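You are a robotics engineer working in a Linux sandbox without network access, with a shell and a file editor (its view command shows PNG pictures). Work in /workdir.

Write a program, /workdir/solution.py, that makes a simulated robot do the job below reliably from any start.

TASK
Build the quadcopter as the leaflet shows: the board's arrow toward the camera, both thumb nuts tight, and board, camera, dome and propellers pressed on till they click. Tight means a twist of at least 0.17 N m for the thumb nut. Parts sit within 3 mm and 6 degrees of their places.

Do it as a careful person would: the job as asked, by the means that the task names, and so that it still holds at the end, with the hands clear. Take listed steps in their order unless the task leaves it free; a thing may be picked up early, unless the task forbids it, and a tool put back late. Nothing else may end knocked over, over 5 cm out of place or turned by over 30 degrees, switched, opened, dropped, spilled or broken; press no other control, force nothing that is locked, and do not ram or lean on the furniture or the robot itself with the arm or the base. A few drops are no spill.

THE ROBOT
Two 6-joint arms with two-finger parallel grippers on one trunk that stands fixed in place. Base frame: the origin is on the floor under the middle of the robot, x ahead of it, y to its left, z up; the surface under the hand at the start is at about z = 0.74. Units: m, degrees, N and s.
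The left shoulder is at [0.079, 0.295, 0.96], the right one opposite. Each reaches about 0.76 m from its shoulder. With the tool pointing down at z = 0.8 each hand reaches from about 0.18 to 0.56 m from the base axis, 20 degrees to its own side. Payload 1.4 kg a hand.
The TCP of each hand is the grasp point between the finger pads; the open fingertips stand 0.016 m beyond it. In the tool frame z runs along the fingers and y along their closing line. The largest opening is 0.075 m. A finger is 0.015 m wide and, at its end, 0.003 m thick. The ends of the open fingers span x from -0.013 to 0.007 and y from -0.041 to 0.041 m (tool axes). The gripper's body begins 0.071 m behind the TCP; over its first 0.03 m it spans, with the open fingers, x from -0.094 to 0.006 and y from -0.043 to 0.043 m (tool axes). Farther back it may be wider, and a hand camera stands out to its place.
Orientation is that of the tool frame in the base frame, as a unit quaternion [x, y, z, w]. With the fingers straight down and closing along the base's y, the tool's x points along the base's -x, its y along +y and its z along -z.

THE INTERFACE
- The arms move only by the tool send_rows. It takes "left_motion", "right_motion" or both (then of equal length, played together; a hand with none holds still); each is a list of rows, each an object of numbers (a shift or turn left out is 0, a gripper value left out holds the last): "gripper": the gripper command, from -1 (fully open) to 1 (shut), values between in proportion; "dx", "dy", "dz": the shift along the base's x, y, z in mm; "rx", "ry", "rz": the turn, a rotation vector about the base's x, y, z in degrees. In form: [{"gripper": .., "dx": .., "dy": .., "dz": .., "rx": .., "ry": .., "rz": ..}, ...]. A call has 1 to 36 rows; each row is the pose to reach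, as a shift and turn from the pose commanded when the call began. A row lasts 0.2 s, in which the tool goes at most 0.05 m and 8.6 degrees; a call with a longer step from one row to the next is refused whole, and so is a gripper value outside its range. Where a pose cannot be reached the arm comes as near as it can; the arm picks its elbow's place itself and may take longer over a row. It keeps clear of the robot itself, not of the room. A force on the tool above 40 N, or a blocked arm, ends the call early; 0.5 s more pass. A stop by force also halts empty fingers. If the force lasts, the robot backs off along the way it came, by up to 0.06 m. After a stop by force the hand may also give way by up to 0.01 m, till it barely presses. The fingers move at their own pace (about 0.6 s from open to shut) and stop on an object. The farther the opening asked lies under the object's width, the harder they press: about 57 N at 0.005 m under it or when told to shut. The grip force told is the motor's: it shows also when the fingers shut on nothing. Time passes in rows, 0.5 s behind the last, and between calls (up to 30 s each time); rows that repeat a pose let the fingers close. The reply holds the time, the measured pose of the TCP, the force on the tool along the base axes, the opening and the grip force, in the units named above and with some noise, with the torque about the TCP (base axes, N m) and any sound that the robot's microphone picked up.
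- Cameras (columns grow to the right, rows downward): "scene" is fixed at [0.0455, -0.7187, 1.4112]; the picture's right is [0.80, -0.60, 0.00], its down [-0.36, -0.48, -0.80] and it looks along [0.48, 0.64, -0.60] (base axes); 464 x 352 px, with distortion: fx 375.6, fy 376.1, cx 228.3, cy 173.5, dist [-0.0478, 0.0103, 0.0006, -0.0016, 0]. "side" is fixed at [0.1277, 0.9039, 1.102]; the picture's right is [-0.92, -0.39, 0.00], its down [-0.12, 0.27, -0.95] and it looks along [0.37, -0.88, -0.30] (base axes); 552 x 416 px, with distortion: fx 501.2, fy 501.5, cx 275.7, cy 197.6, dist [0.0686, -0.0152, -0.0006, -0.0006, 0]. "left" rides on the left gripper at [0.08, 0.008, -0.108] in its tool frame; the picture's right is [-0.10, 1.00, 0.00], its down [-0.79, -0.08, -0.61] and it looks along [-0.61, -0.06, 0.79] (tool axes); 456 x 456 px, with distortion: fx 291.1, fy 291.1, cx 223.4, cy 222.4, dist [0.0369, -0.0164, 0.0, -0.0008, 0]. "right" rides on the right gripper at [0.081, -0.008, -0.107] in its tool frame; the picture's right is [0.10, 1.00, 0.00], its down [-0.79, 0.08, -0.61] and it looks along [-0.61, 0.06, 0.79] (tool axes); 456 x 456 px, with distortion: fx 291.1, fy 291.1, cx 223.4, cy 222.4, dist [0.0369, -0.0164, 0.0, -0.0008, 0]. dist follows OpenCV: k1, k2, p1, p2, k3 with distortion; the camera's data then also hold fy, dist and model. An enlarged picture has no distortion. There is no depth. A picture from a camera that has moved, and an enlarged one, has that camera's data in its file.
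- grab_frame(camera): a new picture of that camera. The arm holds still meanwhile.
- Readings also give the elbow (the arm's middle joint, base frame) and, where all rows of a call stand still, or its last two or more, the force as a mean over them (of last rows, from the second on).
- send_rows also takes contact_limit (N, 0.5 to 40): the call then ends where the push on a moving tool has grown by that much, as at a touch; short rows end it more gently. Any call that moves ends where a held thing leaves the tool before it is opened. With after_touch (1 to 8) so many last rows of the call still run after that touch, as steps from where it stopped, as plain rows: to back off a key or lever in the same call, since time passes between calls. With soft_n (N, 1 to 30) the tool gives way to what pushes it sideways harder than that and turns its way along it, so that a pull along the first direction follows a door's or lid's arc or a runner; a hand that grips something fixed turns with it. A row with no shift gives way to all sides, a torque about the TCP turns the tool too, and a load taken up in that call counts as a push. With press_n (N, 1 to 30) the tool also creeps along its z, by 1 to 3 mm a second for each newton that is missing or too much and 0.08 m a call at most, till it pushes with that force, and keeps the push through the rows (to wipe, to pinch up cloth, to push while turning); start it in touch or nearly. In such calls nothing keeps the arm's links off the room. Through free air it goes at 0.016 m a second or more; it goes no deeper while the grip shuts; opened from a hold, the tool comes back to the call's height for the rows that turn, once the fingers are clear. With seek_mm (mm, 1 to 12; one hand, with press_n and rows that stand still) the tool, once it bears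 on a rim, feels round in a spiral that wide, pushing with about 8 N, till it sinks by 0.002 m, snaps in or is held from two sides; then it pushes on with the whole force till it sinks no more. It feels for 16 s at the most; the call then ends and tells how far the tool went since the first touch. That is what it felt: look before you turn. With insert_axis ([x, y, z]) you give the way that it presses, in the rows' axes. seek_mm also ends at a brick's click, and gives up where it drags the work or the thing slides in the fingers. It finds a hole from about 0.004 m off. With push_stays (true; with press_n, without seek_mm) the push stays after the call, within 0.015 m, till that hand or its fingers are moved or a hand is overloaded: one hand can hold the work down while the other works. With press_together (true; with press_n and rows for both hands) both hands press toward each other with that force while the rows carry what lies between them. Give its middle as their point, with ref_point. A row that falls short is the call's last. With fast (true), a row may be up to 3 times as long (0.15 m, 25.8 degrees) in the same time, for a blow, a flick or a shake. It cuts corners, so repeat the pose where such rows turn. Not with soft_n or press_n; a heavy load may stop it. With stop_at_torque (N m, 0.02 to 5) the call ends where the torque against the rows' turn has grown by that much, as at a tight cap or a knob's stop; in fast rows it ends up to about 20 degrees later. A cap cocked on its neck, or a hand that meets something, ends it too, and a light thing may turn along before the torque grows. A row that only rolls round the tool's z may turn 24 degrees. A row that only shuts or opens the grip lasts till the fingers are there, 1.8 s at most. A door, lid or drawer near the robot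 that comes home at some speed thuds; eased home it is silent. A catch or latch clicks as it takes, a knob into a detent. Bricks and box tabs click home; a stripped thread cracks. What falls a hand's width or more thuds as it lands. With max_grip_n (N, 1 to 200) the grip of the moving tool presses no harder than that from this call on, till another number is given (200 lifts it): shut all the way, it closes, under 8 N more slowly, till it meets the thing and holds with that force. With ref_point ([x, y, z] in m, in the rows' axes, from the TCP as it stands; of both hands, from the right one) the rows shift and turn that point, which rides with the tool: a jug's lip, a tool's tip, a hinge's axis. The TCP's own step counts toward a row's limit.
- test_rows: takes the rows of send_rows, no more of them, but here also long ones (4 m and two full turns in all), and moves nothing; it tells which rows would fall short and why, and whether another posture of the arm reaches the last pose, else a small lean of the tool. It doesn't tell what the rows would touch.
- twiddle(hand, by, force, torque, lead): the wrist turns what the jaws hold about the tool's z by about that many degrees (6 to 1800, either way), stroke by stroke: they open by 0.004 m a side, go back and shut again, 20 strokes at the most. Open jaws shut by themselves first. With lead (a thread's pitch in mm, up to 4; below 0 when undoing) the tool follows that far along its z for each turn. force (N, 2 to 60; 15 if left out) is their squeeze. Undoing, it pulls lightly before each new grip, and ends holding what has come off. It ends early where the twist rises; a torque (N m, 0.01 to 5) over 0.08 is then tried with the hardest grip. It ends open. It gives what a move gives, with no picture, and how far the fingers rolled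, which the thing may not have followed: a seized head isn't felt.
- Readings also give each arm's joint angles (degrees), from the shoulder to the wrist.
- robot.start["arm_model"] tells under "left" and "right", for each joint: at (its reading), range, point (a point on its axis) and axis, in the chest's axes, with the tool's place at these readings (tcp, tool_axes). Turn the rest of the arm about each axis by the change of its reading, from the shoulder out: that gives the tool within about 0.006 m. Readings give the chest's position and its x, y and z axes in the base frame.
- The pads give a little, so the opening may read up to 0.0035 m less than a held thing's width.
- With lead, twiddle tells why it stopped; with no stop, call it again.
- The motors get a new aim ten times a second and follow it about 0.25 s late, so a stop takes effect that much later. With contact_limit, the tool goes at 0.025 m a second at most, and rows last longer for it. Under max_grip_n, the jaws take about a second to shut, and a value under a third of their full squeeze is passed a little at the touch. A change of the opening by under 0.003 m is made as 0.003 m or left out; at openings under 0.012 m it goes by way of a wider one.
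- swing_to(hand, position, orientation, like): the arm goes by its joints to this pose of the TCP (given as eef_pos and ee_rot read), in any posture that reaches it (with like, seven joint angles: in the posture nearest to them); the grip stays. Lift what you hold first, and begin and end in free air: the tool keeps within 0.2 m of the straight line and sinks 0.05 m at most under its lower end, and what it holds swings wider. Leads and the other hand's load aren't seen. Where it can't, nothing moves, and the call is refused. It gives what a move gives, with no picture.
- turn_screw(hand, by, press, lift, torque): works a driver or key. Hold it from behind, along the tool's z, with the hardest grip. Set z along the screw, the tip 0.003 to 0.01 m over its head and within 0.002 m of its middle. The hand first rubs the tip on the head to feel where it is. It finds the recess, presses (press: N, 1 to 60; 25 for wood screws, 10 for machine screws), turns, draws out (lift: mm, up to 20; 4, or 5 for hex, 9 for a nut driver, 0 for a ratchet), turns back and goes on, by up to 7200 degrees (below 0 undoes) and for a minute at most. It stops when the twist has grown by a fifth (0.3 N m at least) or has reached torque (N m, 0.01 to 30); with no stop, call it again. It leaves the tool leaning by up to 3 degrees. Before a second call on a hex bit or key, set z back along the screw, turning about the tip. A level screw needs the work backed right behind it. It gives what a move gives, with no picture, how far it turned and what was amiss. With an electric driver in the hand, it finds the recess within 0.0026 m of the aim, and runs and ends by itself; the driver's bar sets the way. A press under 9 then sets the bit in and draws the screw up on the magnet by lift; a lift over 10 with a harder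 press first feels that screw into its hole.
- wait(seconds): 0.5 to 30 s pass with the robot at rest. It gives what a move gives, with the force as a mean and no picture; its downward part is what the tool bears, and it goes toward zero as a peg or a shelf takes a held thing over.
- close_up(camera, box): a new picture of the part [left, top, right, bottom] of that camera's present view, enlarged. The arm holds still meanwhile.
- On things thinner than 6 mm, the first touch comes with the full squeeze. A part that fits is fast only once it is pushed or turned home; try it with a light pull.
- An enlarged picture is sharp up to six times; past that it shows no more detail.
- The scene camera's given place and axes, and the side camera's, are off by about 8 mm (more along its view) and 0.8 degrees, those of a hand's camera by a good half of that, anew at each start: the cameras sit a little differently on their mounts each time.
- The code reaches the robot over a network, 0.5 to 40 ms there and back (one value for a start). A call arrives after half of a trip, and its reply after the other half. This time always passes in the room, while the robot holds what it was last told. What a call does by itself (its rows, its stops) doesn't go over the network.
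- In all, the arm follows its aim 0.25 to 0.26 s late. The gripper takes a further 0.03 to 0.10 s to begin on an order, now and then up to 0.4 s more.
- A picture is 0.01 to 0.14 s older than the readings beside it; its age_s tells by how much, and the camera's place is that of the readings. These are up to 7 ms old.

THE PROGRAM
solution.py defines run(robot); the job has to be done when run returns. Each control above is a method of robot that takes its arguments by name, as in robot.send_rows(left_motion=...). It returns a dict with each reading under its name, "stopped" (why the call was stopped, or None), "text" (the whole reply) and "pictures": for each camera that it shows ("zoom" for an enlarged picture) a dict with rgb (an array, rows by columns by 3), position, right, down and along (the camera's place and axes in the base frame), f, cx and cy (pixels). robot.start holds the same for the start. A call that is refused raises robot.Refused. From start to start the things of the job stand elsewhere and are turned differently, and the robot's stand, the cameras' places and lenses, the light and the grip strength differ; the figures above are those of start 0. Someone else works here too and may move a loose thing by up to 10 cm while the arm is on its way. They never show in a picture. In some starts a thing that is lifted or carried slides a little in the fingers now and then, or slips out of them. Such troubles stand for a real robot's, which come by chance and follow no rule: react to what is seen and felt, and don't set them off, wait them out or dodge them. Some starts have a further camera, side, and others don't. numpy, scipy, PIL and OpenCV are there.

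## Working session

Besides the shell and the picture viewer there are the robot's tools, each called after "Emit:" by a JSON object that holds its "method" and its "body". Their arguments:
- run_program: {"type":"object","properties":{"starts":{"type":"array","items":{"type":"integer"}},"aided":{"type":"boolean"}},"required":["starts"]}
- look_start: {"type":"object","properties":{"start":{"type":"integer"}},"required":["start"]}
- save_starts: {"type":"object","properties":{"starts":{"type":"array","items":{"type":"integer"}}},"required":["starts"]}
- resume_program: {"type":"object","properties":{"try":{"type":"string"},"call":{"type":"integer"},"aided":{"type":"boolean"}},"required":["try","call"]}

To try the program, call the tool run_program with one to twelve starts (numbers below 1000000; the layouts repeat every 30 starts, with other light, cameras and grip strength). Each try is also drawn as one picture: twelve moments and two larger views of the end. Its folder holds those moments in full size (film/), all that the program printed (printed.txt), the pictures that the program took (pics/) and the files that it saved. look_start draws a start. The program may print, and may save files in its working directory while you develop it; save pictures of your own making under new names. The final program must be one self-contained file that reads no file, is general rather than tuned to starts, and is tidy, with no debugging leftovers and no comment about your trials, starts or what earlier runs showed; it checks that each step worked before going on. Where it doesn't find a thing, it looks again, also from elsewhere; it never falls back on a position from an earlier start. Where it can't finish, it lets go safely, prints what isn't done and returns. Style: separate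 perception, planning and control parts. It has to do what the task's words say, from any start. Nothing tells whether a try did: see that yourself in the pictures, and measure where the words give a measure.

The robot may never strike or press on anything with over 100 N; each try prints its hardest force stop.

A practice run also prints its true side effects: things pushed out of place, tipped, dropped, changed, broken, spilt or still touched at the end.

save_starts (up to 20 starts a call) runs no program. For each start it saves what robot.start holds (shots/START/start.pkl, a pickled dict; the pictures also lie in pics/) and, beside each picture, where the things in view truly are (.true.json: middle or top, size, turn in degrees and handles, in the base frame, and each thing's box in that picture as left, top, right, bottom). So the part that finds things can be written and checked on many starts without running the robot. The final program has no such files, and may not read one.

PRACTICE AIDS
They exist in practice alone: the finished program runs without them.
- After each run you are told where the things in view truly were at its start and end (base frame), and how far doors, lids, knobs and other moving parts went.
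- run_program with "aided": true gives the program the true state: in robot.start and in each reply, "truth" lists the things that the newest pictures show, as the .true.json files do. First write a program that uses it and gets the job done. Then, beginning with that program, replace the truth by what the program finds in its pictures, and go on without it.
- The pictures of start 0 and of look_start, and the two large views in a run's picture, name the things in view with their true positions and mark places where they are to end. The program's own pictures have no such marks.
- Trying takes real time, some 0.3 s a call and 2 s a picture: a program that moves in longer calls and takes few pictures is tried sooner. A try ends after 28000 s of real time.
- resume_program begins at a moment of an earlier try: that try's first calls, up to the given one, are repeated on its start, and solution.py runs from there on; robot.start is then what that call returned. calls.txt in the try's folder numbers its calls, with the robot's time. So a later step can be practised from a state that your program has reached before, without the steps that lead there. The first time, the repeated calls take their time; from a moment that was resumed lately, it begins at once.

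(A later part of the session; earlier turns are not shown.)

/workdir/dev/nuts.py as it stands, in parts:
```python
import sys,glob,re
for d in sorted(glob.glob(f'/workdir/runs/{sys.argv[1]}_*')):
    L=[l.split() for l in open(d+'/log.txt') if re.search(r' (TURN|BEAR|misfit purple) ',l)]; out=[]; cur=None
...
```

View /workdir/runs/062_start243/film.png

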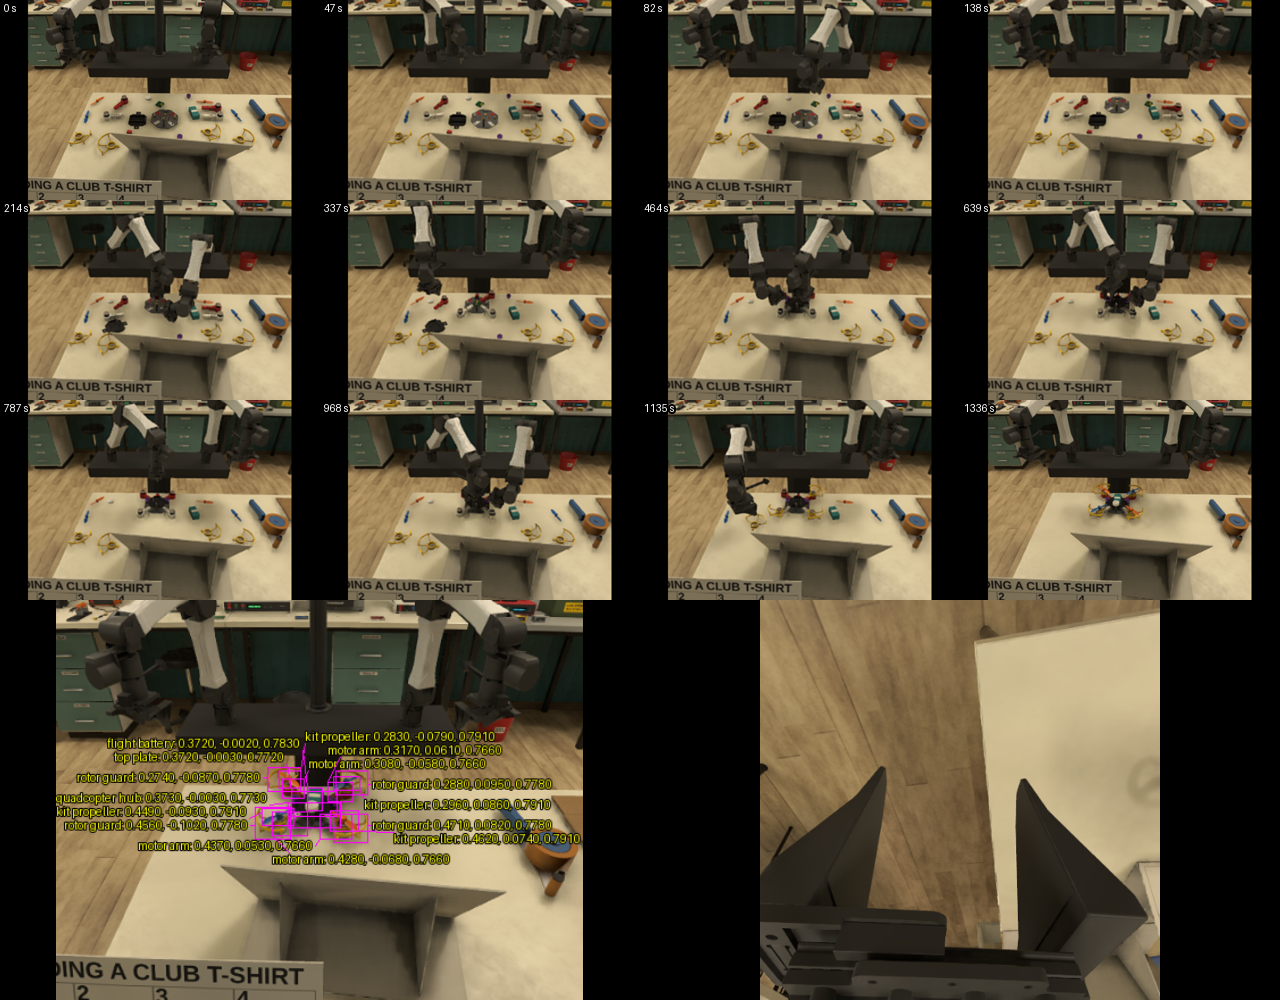

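```bash
cd /workdir && cat > dev/ends.py <<'PY'
"""ends.py RUN: a sheet of the last plain hand-camera picture of each try"""
import cv2,glob,sys,os,numpy as np
d=sorted(glob.glob(f'/workdir/runs/{sys.argv[1]}_*')); ims=[]
for x in d:
    fs=sorted((f for f in glob.glob(x+'/pics/*.png') if f.endswith(('left.png','right.png'))),key=lambda f:int(os.path.basename(f).split('_')[0]))
    im=cv2.imread(fs[-1])[:400].copy(); cv2.putText(im,x[-3:],(4,20),0,.7,(0,0,255),2); ims.append(im)
while len(ims)%4: ims.append(0*ims[0])
cv2.imwrite('/workdir/v/ends.png',np.vstack([np.hstack(ims[k:k+4]) for k in range(0,len(ims),4)]))
PY
python3 dev/ends.py 062; for d in runs/062_*; do echo $(basename $d) clicks $(grep -cE "PRESS [0-9]+ True|SHOVE True" $d/log.txt) $(grep -E "misfit (white dome|red camera)" $d/log.txt | sed 's/.*misfit//' | tr -d '\n'); done
```

```text
062_start240 clicks 7 red camera 0.78 169.80 [-0.13 0.21 0.71 0. 0.1 0.15] white dome 0.78 108.60 [-0.32 0.27 0.03 0.06 -0.29 -0.33]
062_start241 clicks 7 red camera 0.88 157.00 [ 0.72 0.33 1.4 0.16 -0.17 0.13] white dome 0.72 92.20 [-0.06 0.03 0.49 -0.16 0.11 0.98]
062_start242 clicks 7 red camera 0.76 171.40 [-0.13 0.04 0.58 -0.18 0.17 0.22] white dome 0.84 119.00 [-0.5 0.27 0.55 0.07 -0.08 0.72]
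062_start243 clicks 7 red camera 0.76 169.40 [-0.05 -0.11 0.58 0.02 -0.07 -0.1 ] white dome 0.83 76.40 [-0.13 0.28 0.27 -0.09 0.08 -0.66]
062_start244 clicks 7 red camera 0.72 172.00 [-0.01 -0.09 1.06 -0.09 0.07 -0.04] white dome 0.67 95.00 [-0.2 -0.13 0.58 0.23 -0. -0.79]
062_start245 clicks 7 red camera 0.75 181.40 [ 0.06 0.17 0.73 -0.27 -0.2 -0.26] white dome 0.71 102.40 [-0.16 -0.17 0.68 0.02 0.45 0.77]
062_start246 clicks 7 red camera 0.78 188.40 [-0.08 0.1 0.2 -0.21 0.09 0.61] white dome 0.75 81.60 [-0.07 0.31 0.43 -0.29 0.09 0.15]
062_start248 clicks 7 red camera 0.74 188.00 [ 0.08 0.05 0.76 -0.25 -0.3 -0.02] white dome 0.75 77.00 [-0. 0.4 0.37 0.3 0.3 -0.23]
062_start249 clicks 7 red camera 0.77 164.80 [-0.07 -0.17 0.82 -0.18 -0.01 0.1 ] white dome 0.77 75.20 [-0.21 0.2 0.62 0.1 -0.17 1.08]
062_start250 clicks 7 red camera 0.73 188.00 [ 0.15 0.21 0.9 -0.34 -0.25 -0.07] white dome 0.70 95.60 [-0.43 0.08 0.67 -0.03 0.17 1.26]
062_start251 clicks 7 red camera 0.73 170.40 [-0.06 0.01 0.9 -0.24 -0.02 -0.52] white dome 0.78 95.80 [-0.61 -0.03 1.19 -0.1 -0.12 -0.22]
062_start252 clicks 7 red camera 0.68 164.80 [ 0.07 -0.6 0.86 -0.22 0.05 -0.6 ] white dome 0.80 84.00 [-0.66 0.1 0.52 -0.2 -0.16 -1.7 ]
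```

View /workdir/v/ends.png

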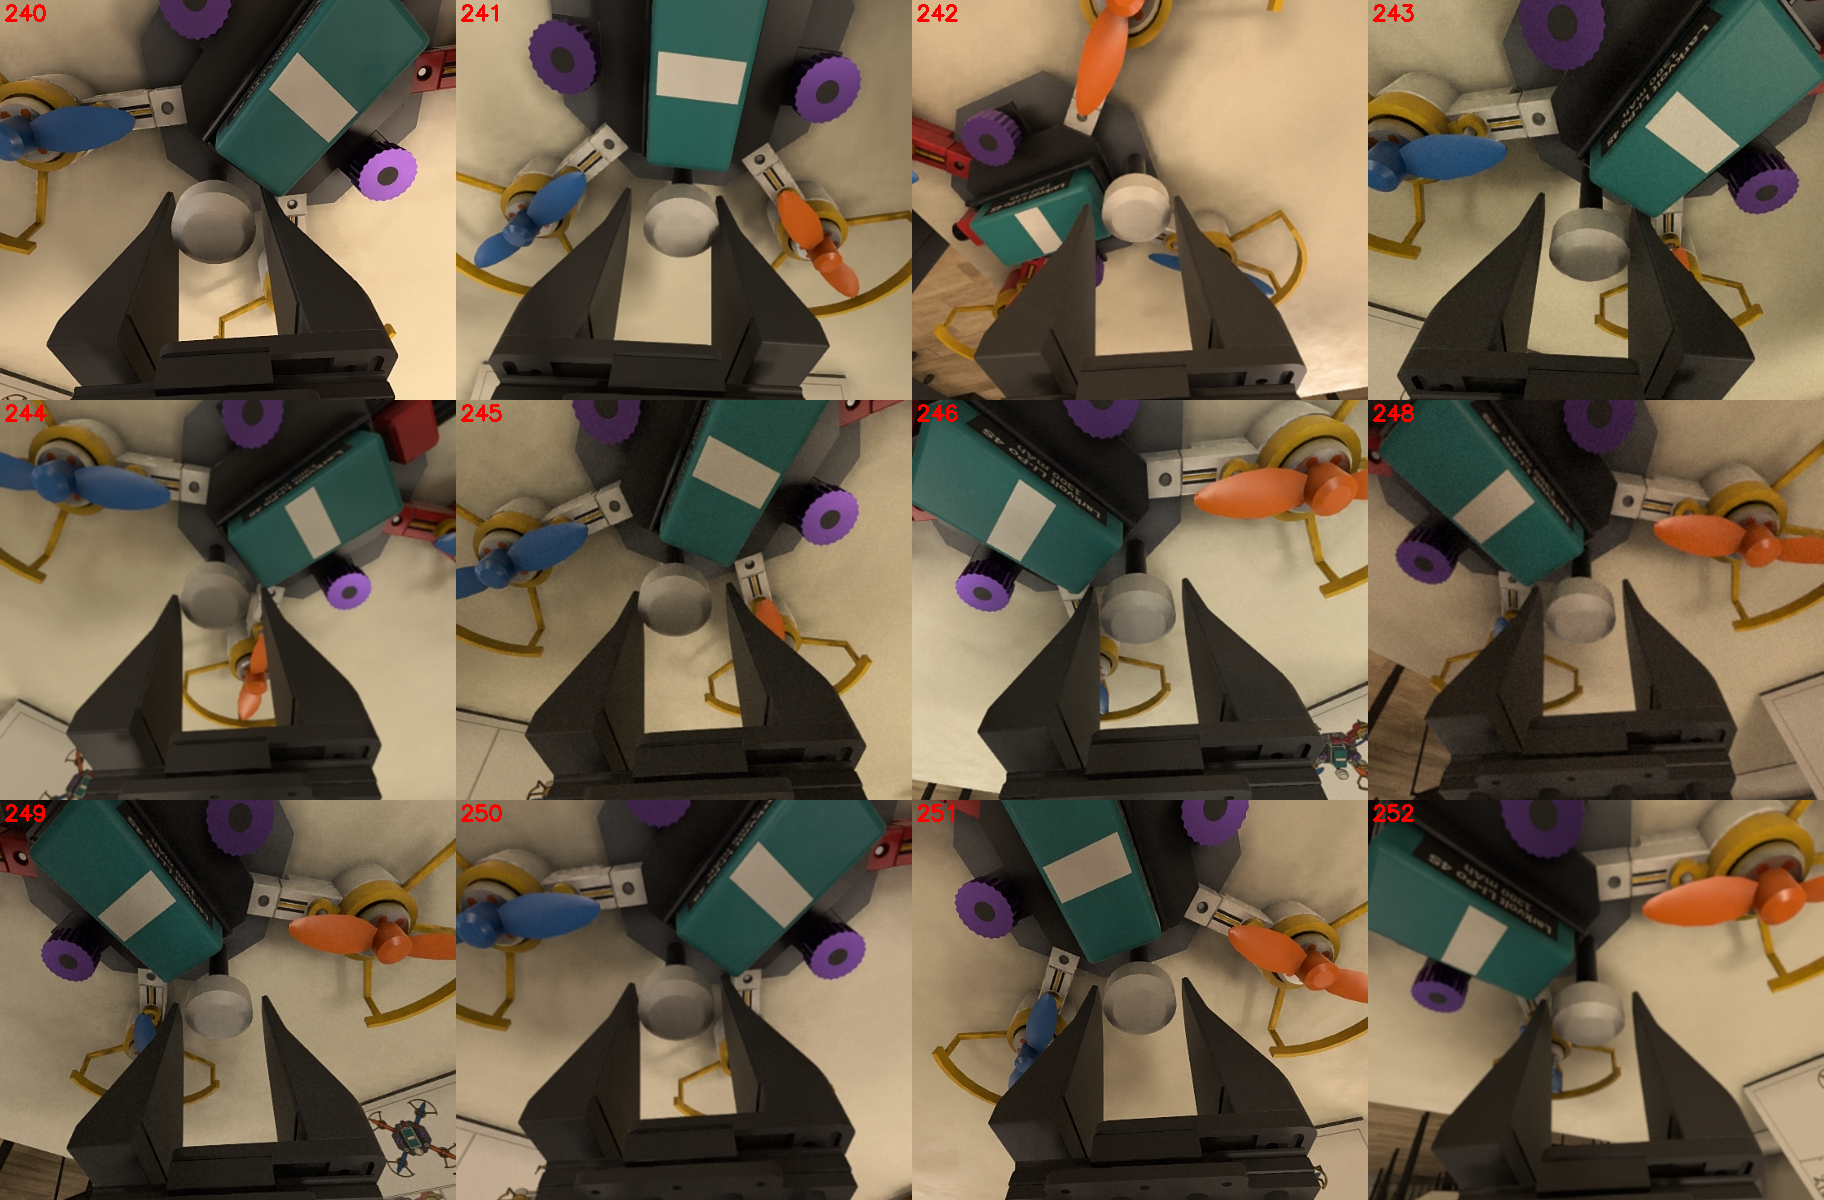

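```bash
cd /workdir && cp solution.py /tmp/solution_dev062.py && python3 dev/final.py /workdir/solution.py && wc -l solution.py && python3 -c "import ast;ast.parse(open('solution.py').read());print('ok')" && grep -n -i -E "debug|trial|start [0-9]|run [0-9]|earlier run|truth|open\(|pickle|imwrite|log\(|TODO|XXX" solution.py | head -40
```

```text
2613 lines
unused ['run']
undefined []
2612 solution.py
ok
1071:                         for yaw in yaws), key=lambda trial: trial.score).T
1106:        trials = [shift_into_place(view, model, T, others[:1], reach) for T in starts]
1107:        if max(trial.score for trial in trials) < 0.28:
1110:        for T in (trial.T for trial in sorted(trials, key=lambda trial: -trial.score * trial.count)[:3]):
1147:        trials = [shift_into_place(view, model, T, others[:1], 0.03 * view.f / T[2, 3])
1149:        fits = [refine([view], model, trial.T, spread(8, 15), others, (10, 6, 4, 3))
1150:                for trial in sorted(trials, key=lambda trial: -trial.score * trial.count ** 0.5)[:14]]
```

```bash
cd /workdir && sed -n 1,420p solution.py
```

```text
"""Builds the kit quadcopter as its leaflet shows.

Perception: every part has a solid model whose edges are fitted to the hand cameras' pictures.
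Planning:   chooses where to build, which hand and grip to use, and where to set things aside.
Control:    closes the loop on the readings and on the fitted poses, and checks every step.
"""
import collections
import contextlib
import copy
import functools
import itertools
import math

import cv2
import numpy as np
from scipy.spatial.transform import Rotation

# ======================================================================================
# Geometry
# ======================================================================================

MM = 1e-3
DEG = math.pi / 180


def pose(rotation=None, position=(0, 0, 0)):
    T = np.eye(4)
    if rotation is not None:
        T[:3, :3] = rotation
    T[:3, 3] = position
    return T


def inv(T):
    return pose(T[:3, :3].T, -T[:3, :3].T @ T[:3, 3])


def apply(T, points):
    return np.asarray(points, float) @ T[:3, :3].T + T[:3, 3]


def turn(vector):
    return cv2.Rodrigues(np.asarray(vector, float))[0]


def turn_of(R):
    return Rotation.from_matrix(R).as_rotvec()


def rx(degrees):
    return turn([degrees * DEG, 0, 0])


def ry(degrees):
    return turn([0, degrees * DEG, 0])


def rz(degrees):
    return turn([0, 0, degrees * DEG])


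def place(x=0.0, y=0.0, z=0.0, yaw=0.0):
    return pose(rz(yaw), (x, y, z))


def yaw_of(T):
    return math.degrees(math.atan2(T[1, 0] - T[0, 1], T[0, 0] + T[1, 1]))


def tilt_of(T):
    return math.degrees(math.acos(np.clip(T[2, 2], -1, 1)))


def wrap(degrees, period=360.0):
    return (degrees + period / 2) % period - period / 2


def twist(step):
    """The pose that a shift and a rotation vector make."""
    return pose(turn(step[3:]), step[:3])


def twist_of(T):
    return np.r_[T[:3, 3], turn_of(T[:3, :3])]


def skew(v):
    return np.array([[0, -v[2], v[1]], [v[2], 0, -v[0]], [-v[1], v[0], 0]])


def adjoint(T):
    """Carries a small twist from the frame T into the frame that T is given in."""
    R = T[:3, :3]
    return np.block([[R, skew(T[:3, 3]) @ R], [np.zeros((3, 3)), R]])


def spread(shift_mm, turn_deg):
    """Covariance of a twist from its standard deviations (one for all axes, or three)."""
    return np.diag(np.r_[np.ones(3) * shift_mm * MM, np.ones(3) * turn_deg * DEG] ** 2)


def unit(v):
    v = np.asarray(v, float)
    return v / (np.linalg.norm(v, axis=-1, keepdims=True) + 1e-12)


def length(v):
    return float(np.linalg.norm(v))


# ======================================================================================
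# Perception: solid models
# ======================================================================================

# Colours as a share of the table top's red, green and blue.
COLOURS = {
    'table': (0.95, 0.95, 0.95), 'white': (1.0, 1.01, 1.1), 'steel': (0.7, 0.72, 0.8), 'grey': (0.37, 0.4, 0.47),
    'black': (0.17, 0.17, 0.2), 'gripper': (0.25, 0.25, 0.28), 'hole': (0.3, 0.2, 0.22), 'red': (0.8, 0.22, 0.27),
    'orange': (1.05, 0.52, 0.23), 'yellow': (0.95, 0.75, 0.2), 'brass': (0.6, 0.45, 0.15), 'green': (0.18, 0.45, 0.23),
    'teal': (0.2, 0.58, 0.72), 'blue': (0.2, 0.4, 0.87), 'purple': (0.5, 0.3, 0.87),
}
# Brightness and two amplified colour differences.
TO_FEATURE = np.array([[1 / 3, 1 / 3, 1 / 3], [1.2, -1.2, 0], [0.6, 0.6, -1.2]], np.float32)


class Solid:
    """A convex body, given as stacked rings of corners in mm, each counter-clockwise.

    Its edges are 'all' to be seen, only those 'round' its axis, only its 'outline', only its 'top' ring, or 'none'.
    """

    def __init__(self, rings, colour, edges='all'):
        self.rings = np.asarray(rings, float)
        self.colour, self.edges = colour, edges

    def moved(self, T):
        return Solid(apply(T, self.rings * MM) / MM, self.colour, self.edges)

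    def turned(self, yaw):
        return self.moved(place(yaw=yaw))


def prism(outline, z0, z1, colour, edges='all'):
    return Solid([[(x, y, z) for x, y in outline] for z in (z0, z1)], colour, edges)


def rectangle(x0, x1, y0, y1):
    return [(x0, y0), (x1, y0), (x1, y1), (x0, y1)]


def cut_rectangle(a, b, cut):
    return [(-a + cut, -b), (a - cut, -b), (a, -b + cut), (a, b - cut), (a - cut, b), (-a + cut, b), (-a, b - cut),
            (-a, -b + cut)]


def circle(x, y, radius, corners=20, phase=0.0):
    angles = phase * DEG + np.arange(corners) * 2 * math.pi / corners
    return np.c_[x + radius * np.cos(angles), y + radius * np.sin(angles)]


def box(x0, x1, y0, y1, z0, z1, colour, edges='all'):
    return prism(rectangle(x0, x1, y0, y1), z0, z1, colour, edges)


def lathe(x, y, profile, colour, corners=20, edges='round'):
    return Solid([np.c_[circle(x, y, r, corners), np.full(corners, z)] for r, z in profile], colour, edges)


def patch(outline, z, colour):
    return prism(outline, z - 0.05, z + 0.05, colour, 'top')


def bow(x, inner, outer, start, end, z0, z1, colour, pieces):
    """A ring, or a piece of one, as a row of convex wedges."""
    a = np.linspace(start, end, pieces + 1) * DEG
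    ends = [[(x + r * math.cos(t), r * math.sin(t)) for r in (inner, outer)] for t in a]
    return [prism([p[0], p[1], q[1], q[0]], z0, z1, colour) for p, q in zip(ends, ends[1:])]


class Model:
    """Solids joined into one rigid body, with its faces and edges in flat arrays (m)."""

    def __init__(self, solids):
        corners, normals, offsets, edges = [], [], [], []
        self.first_corner, self.first_face = [0], [0]
        for solid in solids:
            rings = solid.rings * MM
            normal, anchor = self._faces(rings)
            rows = self._edges(rings.shape[0], rings.shape[1], solid.edges)
            edges.append(rows + np.array([self.first_corner[-1]] * 2 + [self.first_face[-1]] * 2 + [0]))
            corners.append(rings.reshape(-1, 3))
            normals.append(normal)
            offsets.append(np.sum(normal * anchor, axis=1))
            self.first_corner.append(self.first_corner[-1] + len(corners[-1]))
            self.first_face.append(self.first_face[-1] + len(normal))
        self.corners, self.normals = np.vstack(corners), np.vstack(normals)
        self.offsets, self.edges = np.concatenate(offsets), np.vstack(edges)
        self.first_corner, self.first_face = np.array(self.first_corner), np.array(self.first_face)
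        self.features = np.array([COLOURS[s.colour] for s in solids]) @ TO_FEATURE.T
        bend = np.sum(self.normals[self.edges[:, 2]] * self.normals[self.edges[:, 3]], axis=1)
        self.crease = (self.edges[:, 4] > 0) & (bend < 0.9)

    def joined(self, pieces):
        """This model with others fixed to it, given as (model, pose) pairs."""
        whole = copy.copy(self)
        for model, T in pieces:
            normals, corners, faces = model.normals @ T[:3, :3].T, len(whole.corners), len(whole.normals)
            added = {'corners': apply(T, model.corners), 'normals': normals, 'features': model.features,
                     'edges': model.edges + np.array([corners, corners, faces, faces, 0]), 'crease': model.crease,
                     'first_corner': model.first_corner[1:] + corners, 'first_face': model.first_face[1:] + faces,
                     'offsets': model.offsets + normals @ T[:3, 3]}
            for name, values in added.items():
                setattr(whole, name, np.concatenate([getattr(whole, name), values]))
        return whole

    def hulls(self, points):
        """Splits an array with a row for each corner into one for each solid."""
        return np.split(points, self.first_corner[1:-1])

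    @staticmethod
    def _faces(rings):
        after = np.roll(rings, -1, axis=1)
        sides = np.cross(after[1:] - rings[:-1], rings[1:] - after[:-1]).reshape(-1, 3)
        middles = ((rings[:-1] + rings[1:] + after[:-1] + after[1:]) / 4).reshape(-1, 3)
        bottom, top = (np.cross(rings[k] - rings[k, 0], after[k] - rings[k, 0]).sum(axis=0) for k in (0, -1))
        normals = np.vstack([sides, -bottom, top])
        return (normals / np.linalg.norm(normals, axis=1, keepdims=True),
                np.vstack([middles, rings[0].mean(axis=0), rings[-1].mean(axis=0)]))

    @staticmethod
    def _edges(levels, n, kind):
        """Rows of: two corners, the two faces that meet there, and whether that may show as a crease."""
        rows, bottom = [], (levels - 1) * n
        for k in {'none': [], 'top': [levels - 1]}.get(kind, range(levels)):
            for i in range(n):
                below = bottom if k == 0 else (k - 1) * n + i
                above = bottom + 1 if k == levels - 1 else k * n + i
                rows.append((k * n + i, k * n + (i + 1) % n, below, above, kind != 'outline'))
                if k < levels - 1:
                    rows.append((k * n + i, (k + 1) * n + i, k * n + (i - 1) % n, k * n + i, kind == 'all'))
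        return np.array(rows, int).reshape(-1, 5)

    def cast(self, T, rays):
        """Depth, solid and normal of what rays (x, y at depth 1) meet; T is the model's pose in the camera."""
        depth, solid, normal = np.full(len(rays), np.inf), np.full(len(rays), -1), np.zeros((len(rays), 3))
        seen = apply(T, self.corners)
        flat = seen[:, :2] / np.maximum(seen[:, 2:], 0.005)
        low, high = np.minimum.reduceat(flat, self.first_corner[:-1]), np.maximum.reduceat(flat, self.first_corner[:-1])
        x, y = rays[:, :1], rays[:, 1:]
        ray, body = np.nonzero((x >= low[:, 0]) & (x <= high[:, 0]) & (y >= low[:, 1]) & (y <= high[:, 1]))
        if not len(ray):
            return depth, solid, normal
        normals = self.normals @ T[:3, :3].T
        offsets = self.offsets + normals @ T[:3, 3]
        counts = np.diff(self.first_face)[body]
        starts = np.cumsum(counts) - counts
        face = np.arange(counts.sum()) + np.repeat(self.first_face[body] - starts, counts)
        which = np.repeat(ray, counts)
        slope = normals[face, 0] * rays[which, 0] + normals[face, 1] * rays[which, 1] + normals[face, 2] + 1e-15
        t = offsets[face] / slope
        entering = np.where(slope < 0, t, -np.inf)
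        enter = np.maximum.reduceat(entering, starts)
        leave = np.minimum.reduceat(np.where(slope > 0, t, np.inf), starts)
        through = np.maximum.reduceat(np.where(entering == np.repeat(enter, counts), face, -1), starts)
        hits = np.nonzero((enter < leave) & (enter > 0))[0]
        hits = hits[np.argsort(-enter[hits])]
        depth[ray[hits]], solid[ray[hits]], normal[ray[hits]] = enter[hits], body[hits], normals[through[hits]]
        return depth, solid, normal


def cast_all(bodies, rays):
    """Depth, body, colour features and normal of what each ray meets first among (model, pose) pairs."""
    depth, body, normal = np.full(len(rays), 9.0), np.full(len(rays), -1), np.zeros((len(rays), 3))
    feature = np.tile(TO_FEATURE @ COLOURS['table'], (len(rays), 1))
    for index, (model, T) in enumerate(bodies):
        d, solid, n = model.cast(T, rays)
        nearer = d < depth
        depth[nearer], body[nearer], normal[nearer] = d[nearer], index, n[nearer]
        feature[nearer] = model.features[solid[nearer]]
    return depth, body, feature, normal


# ======================================================================================
# Perception: the kit and the gripper (mm; each part stands on z = 0)
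# ======================================================================================

DECK, BEAM, PLATE, MOTOR, MAST = 10.0, 23.5, 27.5, 43.0, 60.0
STUD, REACH, MAST_AT, SOCKET_AT = 52.0, 118.0, 58.0, -57.4
# The gripper's largest opening (m).
WIDE = 0.075
ARM_COLOURS = {45: 'white', 135: 'white', 225: 'red', 315: 'red'}
PROP_COLOURS = {45: 'blue', 135: 'orange', 225: 'blue', 315: 'orange'}


def bevelled(a, b, z0, z1, cut, colour, edges):
    rings = ((cut, z0), (0, z0 + cut), (0, z1 - cut), (cut, z1))
    return Solid([[(x, y, z) for x, y in cut_rectangle(a - d, b - d, 0.02 if d else cut)] for d, z in rings],
                 colour, edges)


def pin(x, y, radius, z0, z1, colour):
    return lathe(x, y, [(radius, z0), (radius, z1 - 1.5), (radius - 1, z1)], colour, 12, 'outline')


def tab(x0, x1, y0, y1):
    rings = ((0, DECK), (0, DECK + 3.2), (0.7, DECK + 3.9))
    return Solid([[(x, y, z) for x, y in rectangle(x0 + d, x1 - d, y0 + d, y1 - d)] for d, z in rings],
                 'black', 'outline')


def hub_solids(colour):
    solids = [prism(cut_rectangle(68, 68, 39.8), 5, DECK, colour), prism(circle(0, 0, 55, 8), 0, 5, 'black', 'none'),
              tab(-7.5, 7.5, -47.1, -45), patch([(-7.1, -27), (0, -40.2), (7.1, -27)], DECK, 'yellow'),
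              lathe(0, MAST_AT, [(5.9, DECK), (5.9, MAST - 0.8), (5.1, MAST)], 'black', 16, 'outline'),
              pin(0, MAST_AT, 3, MAST, 67, 'steel')]
    for yaw, mark in ARM_COLOURS.items():
        seat = [patch(rectangle(33, 66, -8, 8), DECK, mark), pin(39, 0, 2.45, DECK, 21, 'steel'),
                pin(59, 0, 2.45, DECK, 21, 'steel')]
        solids += [solid.turned(yaw) for solid in seat] + [tab(19, 21.2, -7.5, 7.5).turned(yaw - 45)]
    for side in (-1, 1):
        solids += [lathe(side * STUD, 0, [(5.35, DECK), (5.35, BEAM)], 'brass', 6, 'all'),
                   pin(side * STUD, 0, 2.9, BEAM, 41.8, 'steel'),
                   patch(rectangle(side * 15 - 2.5, side * 15 + 2.5, -15, 15), DECK, 'yellow'),
                   tab(side * 13.25 - 1, side * 13.25 + 1, -65.8, -47.2)]
    return solids


def arm_solids(colour):
    return [lathe(0, 0, [(20.35, 0), (20.35, BEAM)], colour, 24), box(-86, -15, -8, 8, DECK, BEAM, colour),
            box(-45.7, -15, -7.7, 7.7, 0, DECK, colour), pin(-28, 0, 1.95, BEAM, 31.8, colour),
            box(-51, -36, -2.8, 2.8, BEAM, 24.4, 'black', 'outline'),
            patch(rectangle(-51, -36, -0.8, 0.8), 24.4, 'yellow'),
            lathe(0, 0, [(13.9, BEAM), (13.9, 36.8)], 'black', 24),
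            lathe(0, 0, [(13.95, 36.8), (13.95, 40.3), (12.1, MOTOR)], 'steel', 24), pin(0, 0, 2.5, MOTOR, 51, 'steel'),
            *[patch(circle(x, 0, 3, 16), BEAM, 'hole') for x in (-79, -59)],
            *[patch(circle(x, y, 2.26, 6), MOTOR, 'orange') for x, y in circle(0, 0, 8.8, 6)]]


def guard_solids(colour):
    solids = (bow(0, 14.95, 19.6, 0, 360, 0, 11.9, colour, 20) + bow(-28, 2.6, 6.6, 0, 360, 0, 4.8, colour, 12)
              + bow(0, 56.1, 59.1, -70, 70, 21, 28, colour, 14) + [box(-23, -19, -3, 3, 0, 4.8, colour, 'outline')])
    for yaw in (-62, 0, 62):
        solids += [box(18.6, 58.9, -1.9, 1.9, 0, 3.4, colour).turned(yaw),
                   box(56.4, 58.9, -1.9, 1.9, 3.4, 21, colour).turned(yaw)]
    return solids


def plate_solids(colour):
    half = [box(42, 62, -11.9, 11.9, 0, 3.9, colour), patch(circle(STUD, 0, 3.7, 16), 3.9, 'steel'),
            box(19.4, 22.1, -40.8, 40.8, 4, 16.3, colour), box(-19.4, 19.4, 38.4, 40.8, 4, 16.3, colour)]
    return [prism(cut_rectangle(42, 44, 14), 0, 4, colour)] + half + [solid.turned(180) for solid in half]


def battery_solids(colour):
    return [bevelled(18.35, 37, 0, 30, 2.2, colour, 'outline'), patch(rectangle(-15.6, 15.6, -7.1, 7.1), 30, 'white')]


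def board_solids(colour):
    rail = Solid([[(x, y, z) for x, y in rectangle(12.4, 17.9 - d, d - 17.9, 17.9 - d)]
                  for d, z in ((0.7, 0), (0, 0.7), (0, 8.7))], 'black', 'outline')
    return [box(-18, 18, -18, 18, 8.7, 10.6, colour), box(-4.6, 4.6, -4.6, 4.6, 10.6, 12, 'black'),
            prism([(-7, -7), (0, -17), (7, -7)], 10.6, 12.3, 'yellow'), rail, rail.turned(180)]


def camera_solids(colour):
    lens = lathe(0, 0, [(7.05, 9), (7.05, 19.4), (6.4, 20)], 'black', 16).moved(pose(rx(90), (0, 0, 13 * MM)))
    return [bevelled(11, 9, 0, 24, 2, colour, 'all'), lens]


def nut_solids(colour):
    return [lathe(0, 0, [(7.45, 0), (7.45, 9)], colour), lathe(0, 0, [(12.3, 9), (12.3, 21)], colour, 24),
            patch(circle(0, 0, 4.5, 16), 21, 'black')]


def dome_solids(colour):
    return [lathe(0, 0, [(17.05, 0), (17.05, 12), (12.05, 16)], colour, 24)]


def prop_solids(colour):
    rings = [[(8.8 * math.sin(u) * math.cos(v), 1.1 * math.sin(u) * math.sin(v), 25.8 - 23.8 * math.cos(u))
              for v in np.arange(8) * math.pi / 4] for u in np.linspace(0.12, math.pi - 0.12, 9)]
    pitch = -18.8 if colour == 'blue' else 18.8
    blade = Solid(rings, colour, 'outline').moved(pose(rx(pitch) @ ry(90) @ rz(90), (0, 0, 4.9 * MM)))
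    return [lathe(0, 0, [(7.5, 0), (7.5, 14), (4.5, 16)], colour), blade, blade.turned(180)]


def gripper_solids(opening):
    """The fingers at an opening (m) and the body behind them, in the tool frame."""
    half, solids = opening / MM / 2, []
    # Height, front edge, back edge, inner face and outer face of a finger.
    levels = [(-54, 8.9, -86, 3.8, 22.5), (-44.5, 6.9, -60.9, 3.25, 21.3), (-26.7, 7.1, -42.8, 1.95, 13.45),
              (-8.9, 6.5, -24.5, 0.25, 7), (15, 6.8, -5.4, -0.05, 2.85), (16, 5.1, -3.3, 0.65, 1.6)]
    for side in (1, -1):
        rings = [[(x, y, z) for x, y in rectangle(back, front, *sorted((side * (half + inner), side * (half + outer))))]
                 for z, front, back, inner, outer in levels]
        solids += [Solid(rings[k:k + 2], 'gripper', 'outline') for k in range(len(rings) - 1)]
        solids.append(box(-94, 7, *sorted((side * (half + 3), side * (half + 23))), -62, -54, 'gripper', 'none'))
    return solids + [box(-40, 7, half - 35, half + 22, -64, -56, 'gripper', 'none'),
                     box(-94, 7, -43, 43, -101, -63, 'gripper', 'none')]


@functools.lru_cache(maxsize=8)
def gripper_model(opening):
    return Model(gripper_solids(opening))


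# ======================================================================================
# Perception: fitting models to pictures
# ======================================================================================


class View:
    """A picture without distortion, as brightness and colour relative to the table top."""

    MARGIN = 25

    def __init__(self, picture, white):
        rgb = picture['rgb']
        self.f, self.centre = float(picture['f']), np.array([picture['cx'], picture['cy']], float)
        self.size = np.array(rgb.shape[1::-1])
```

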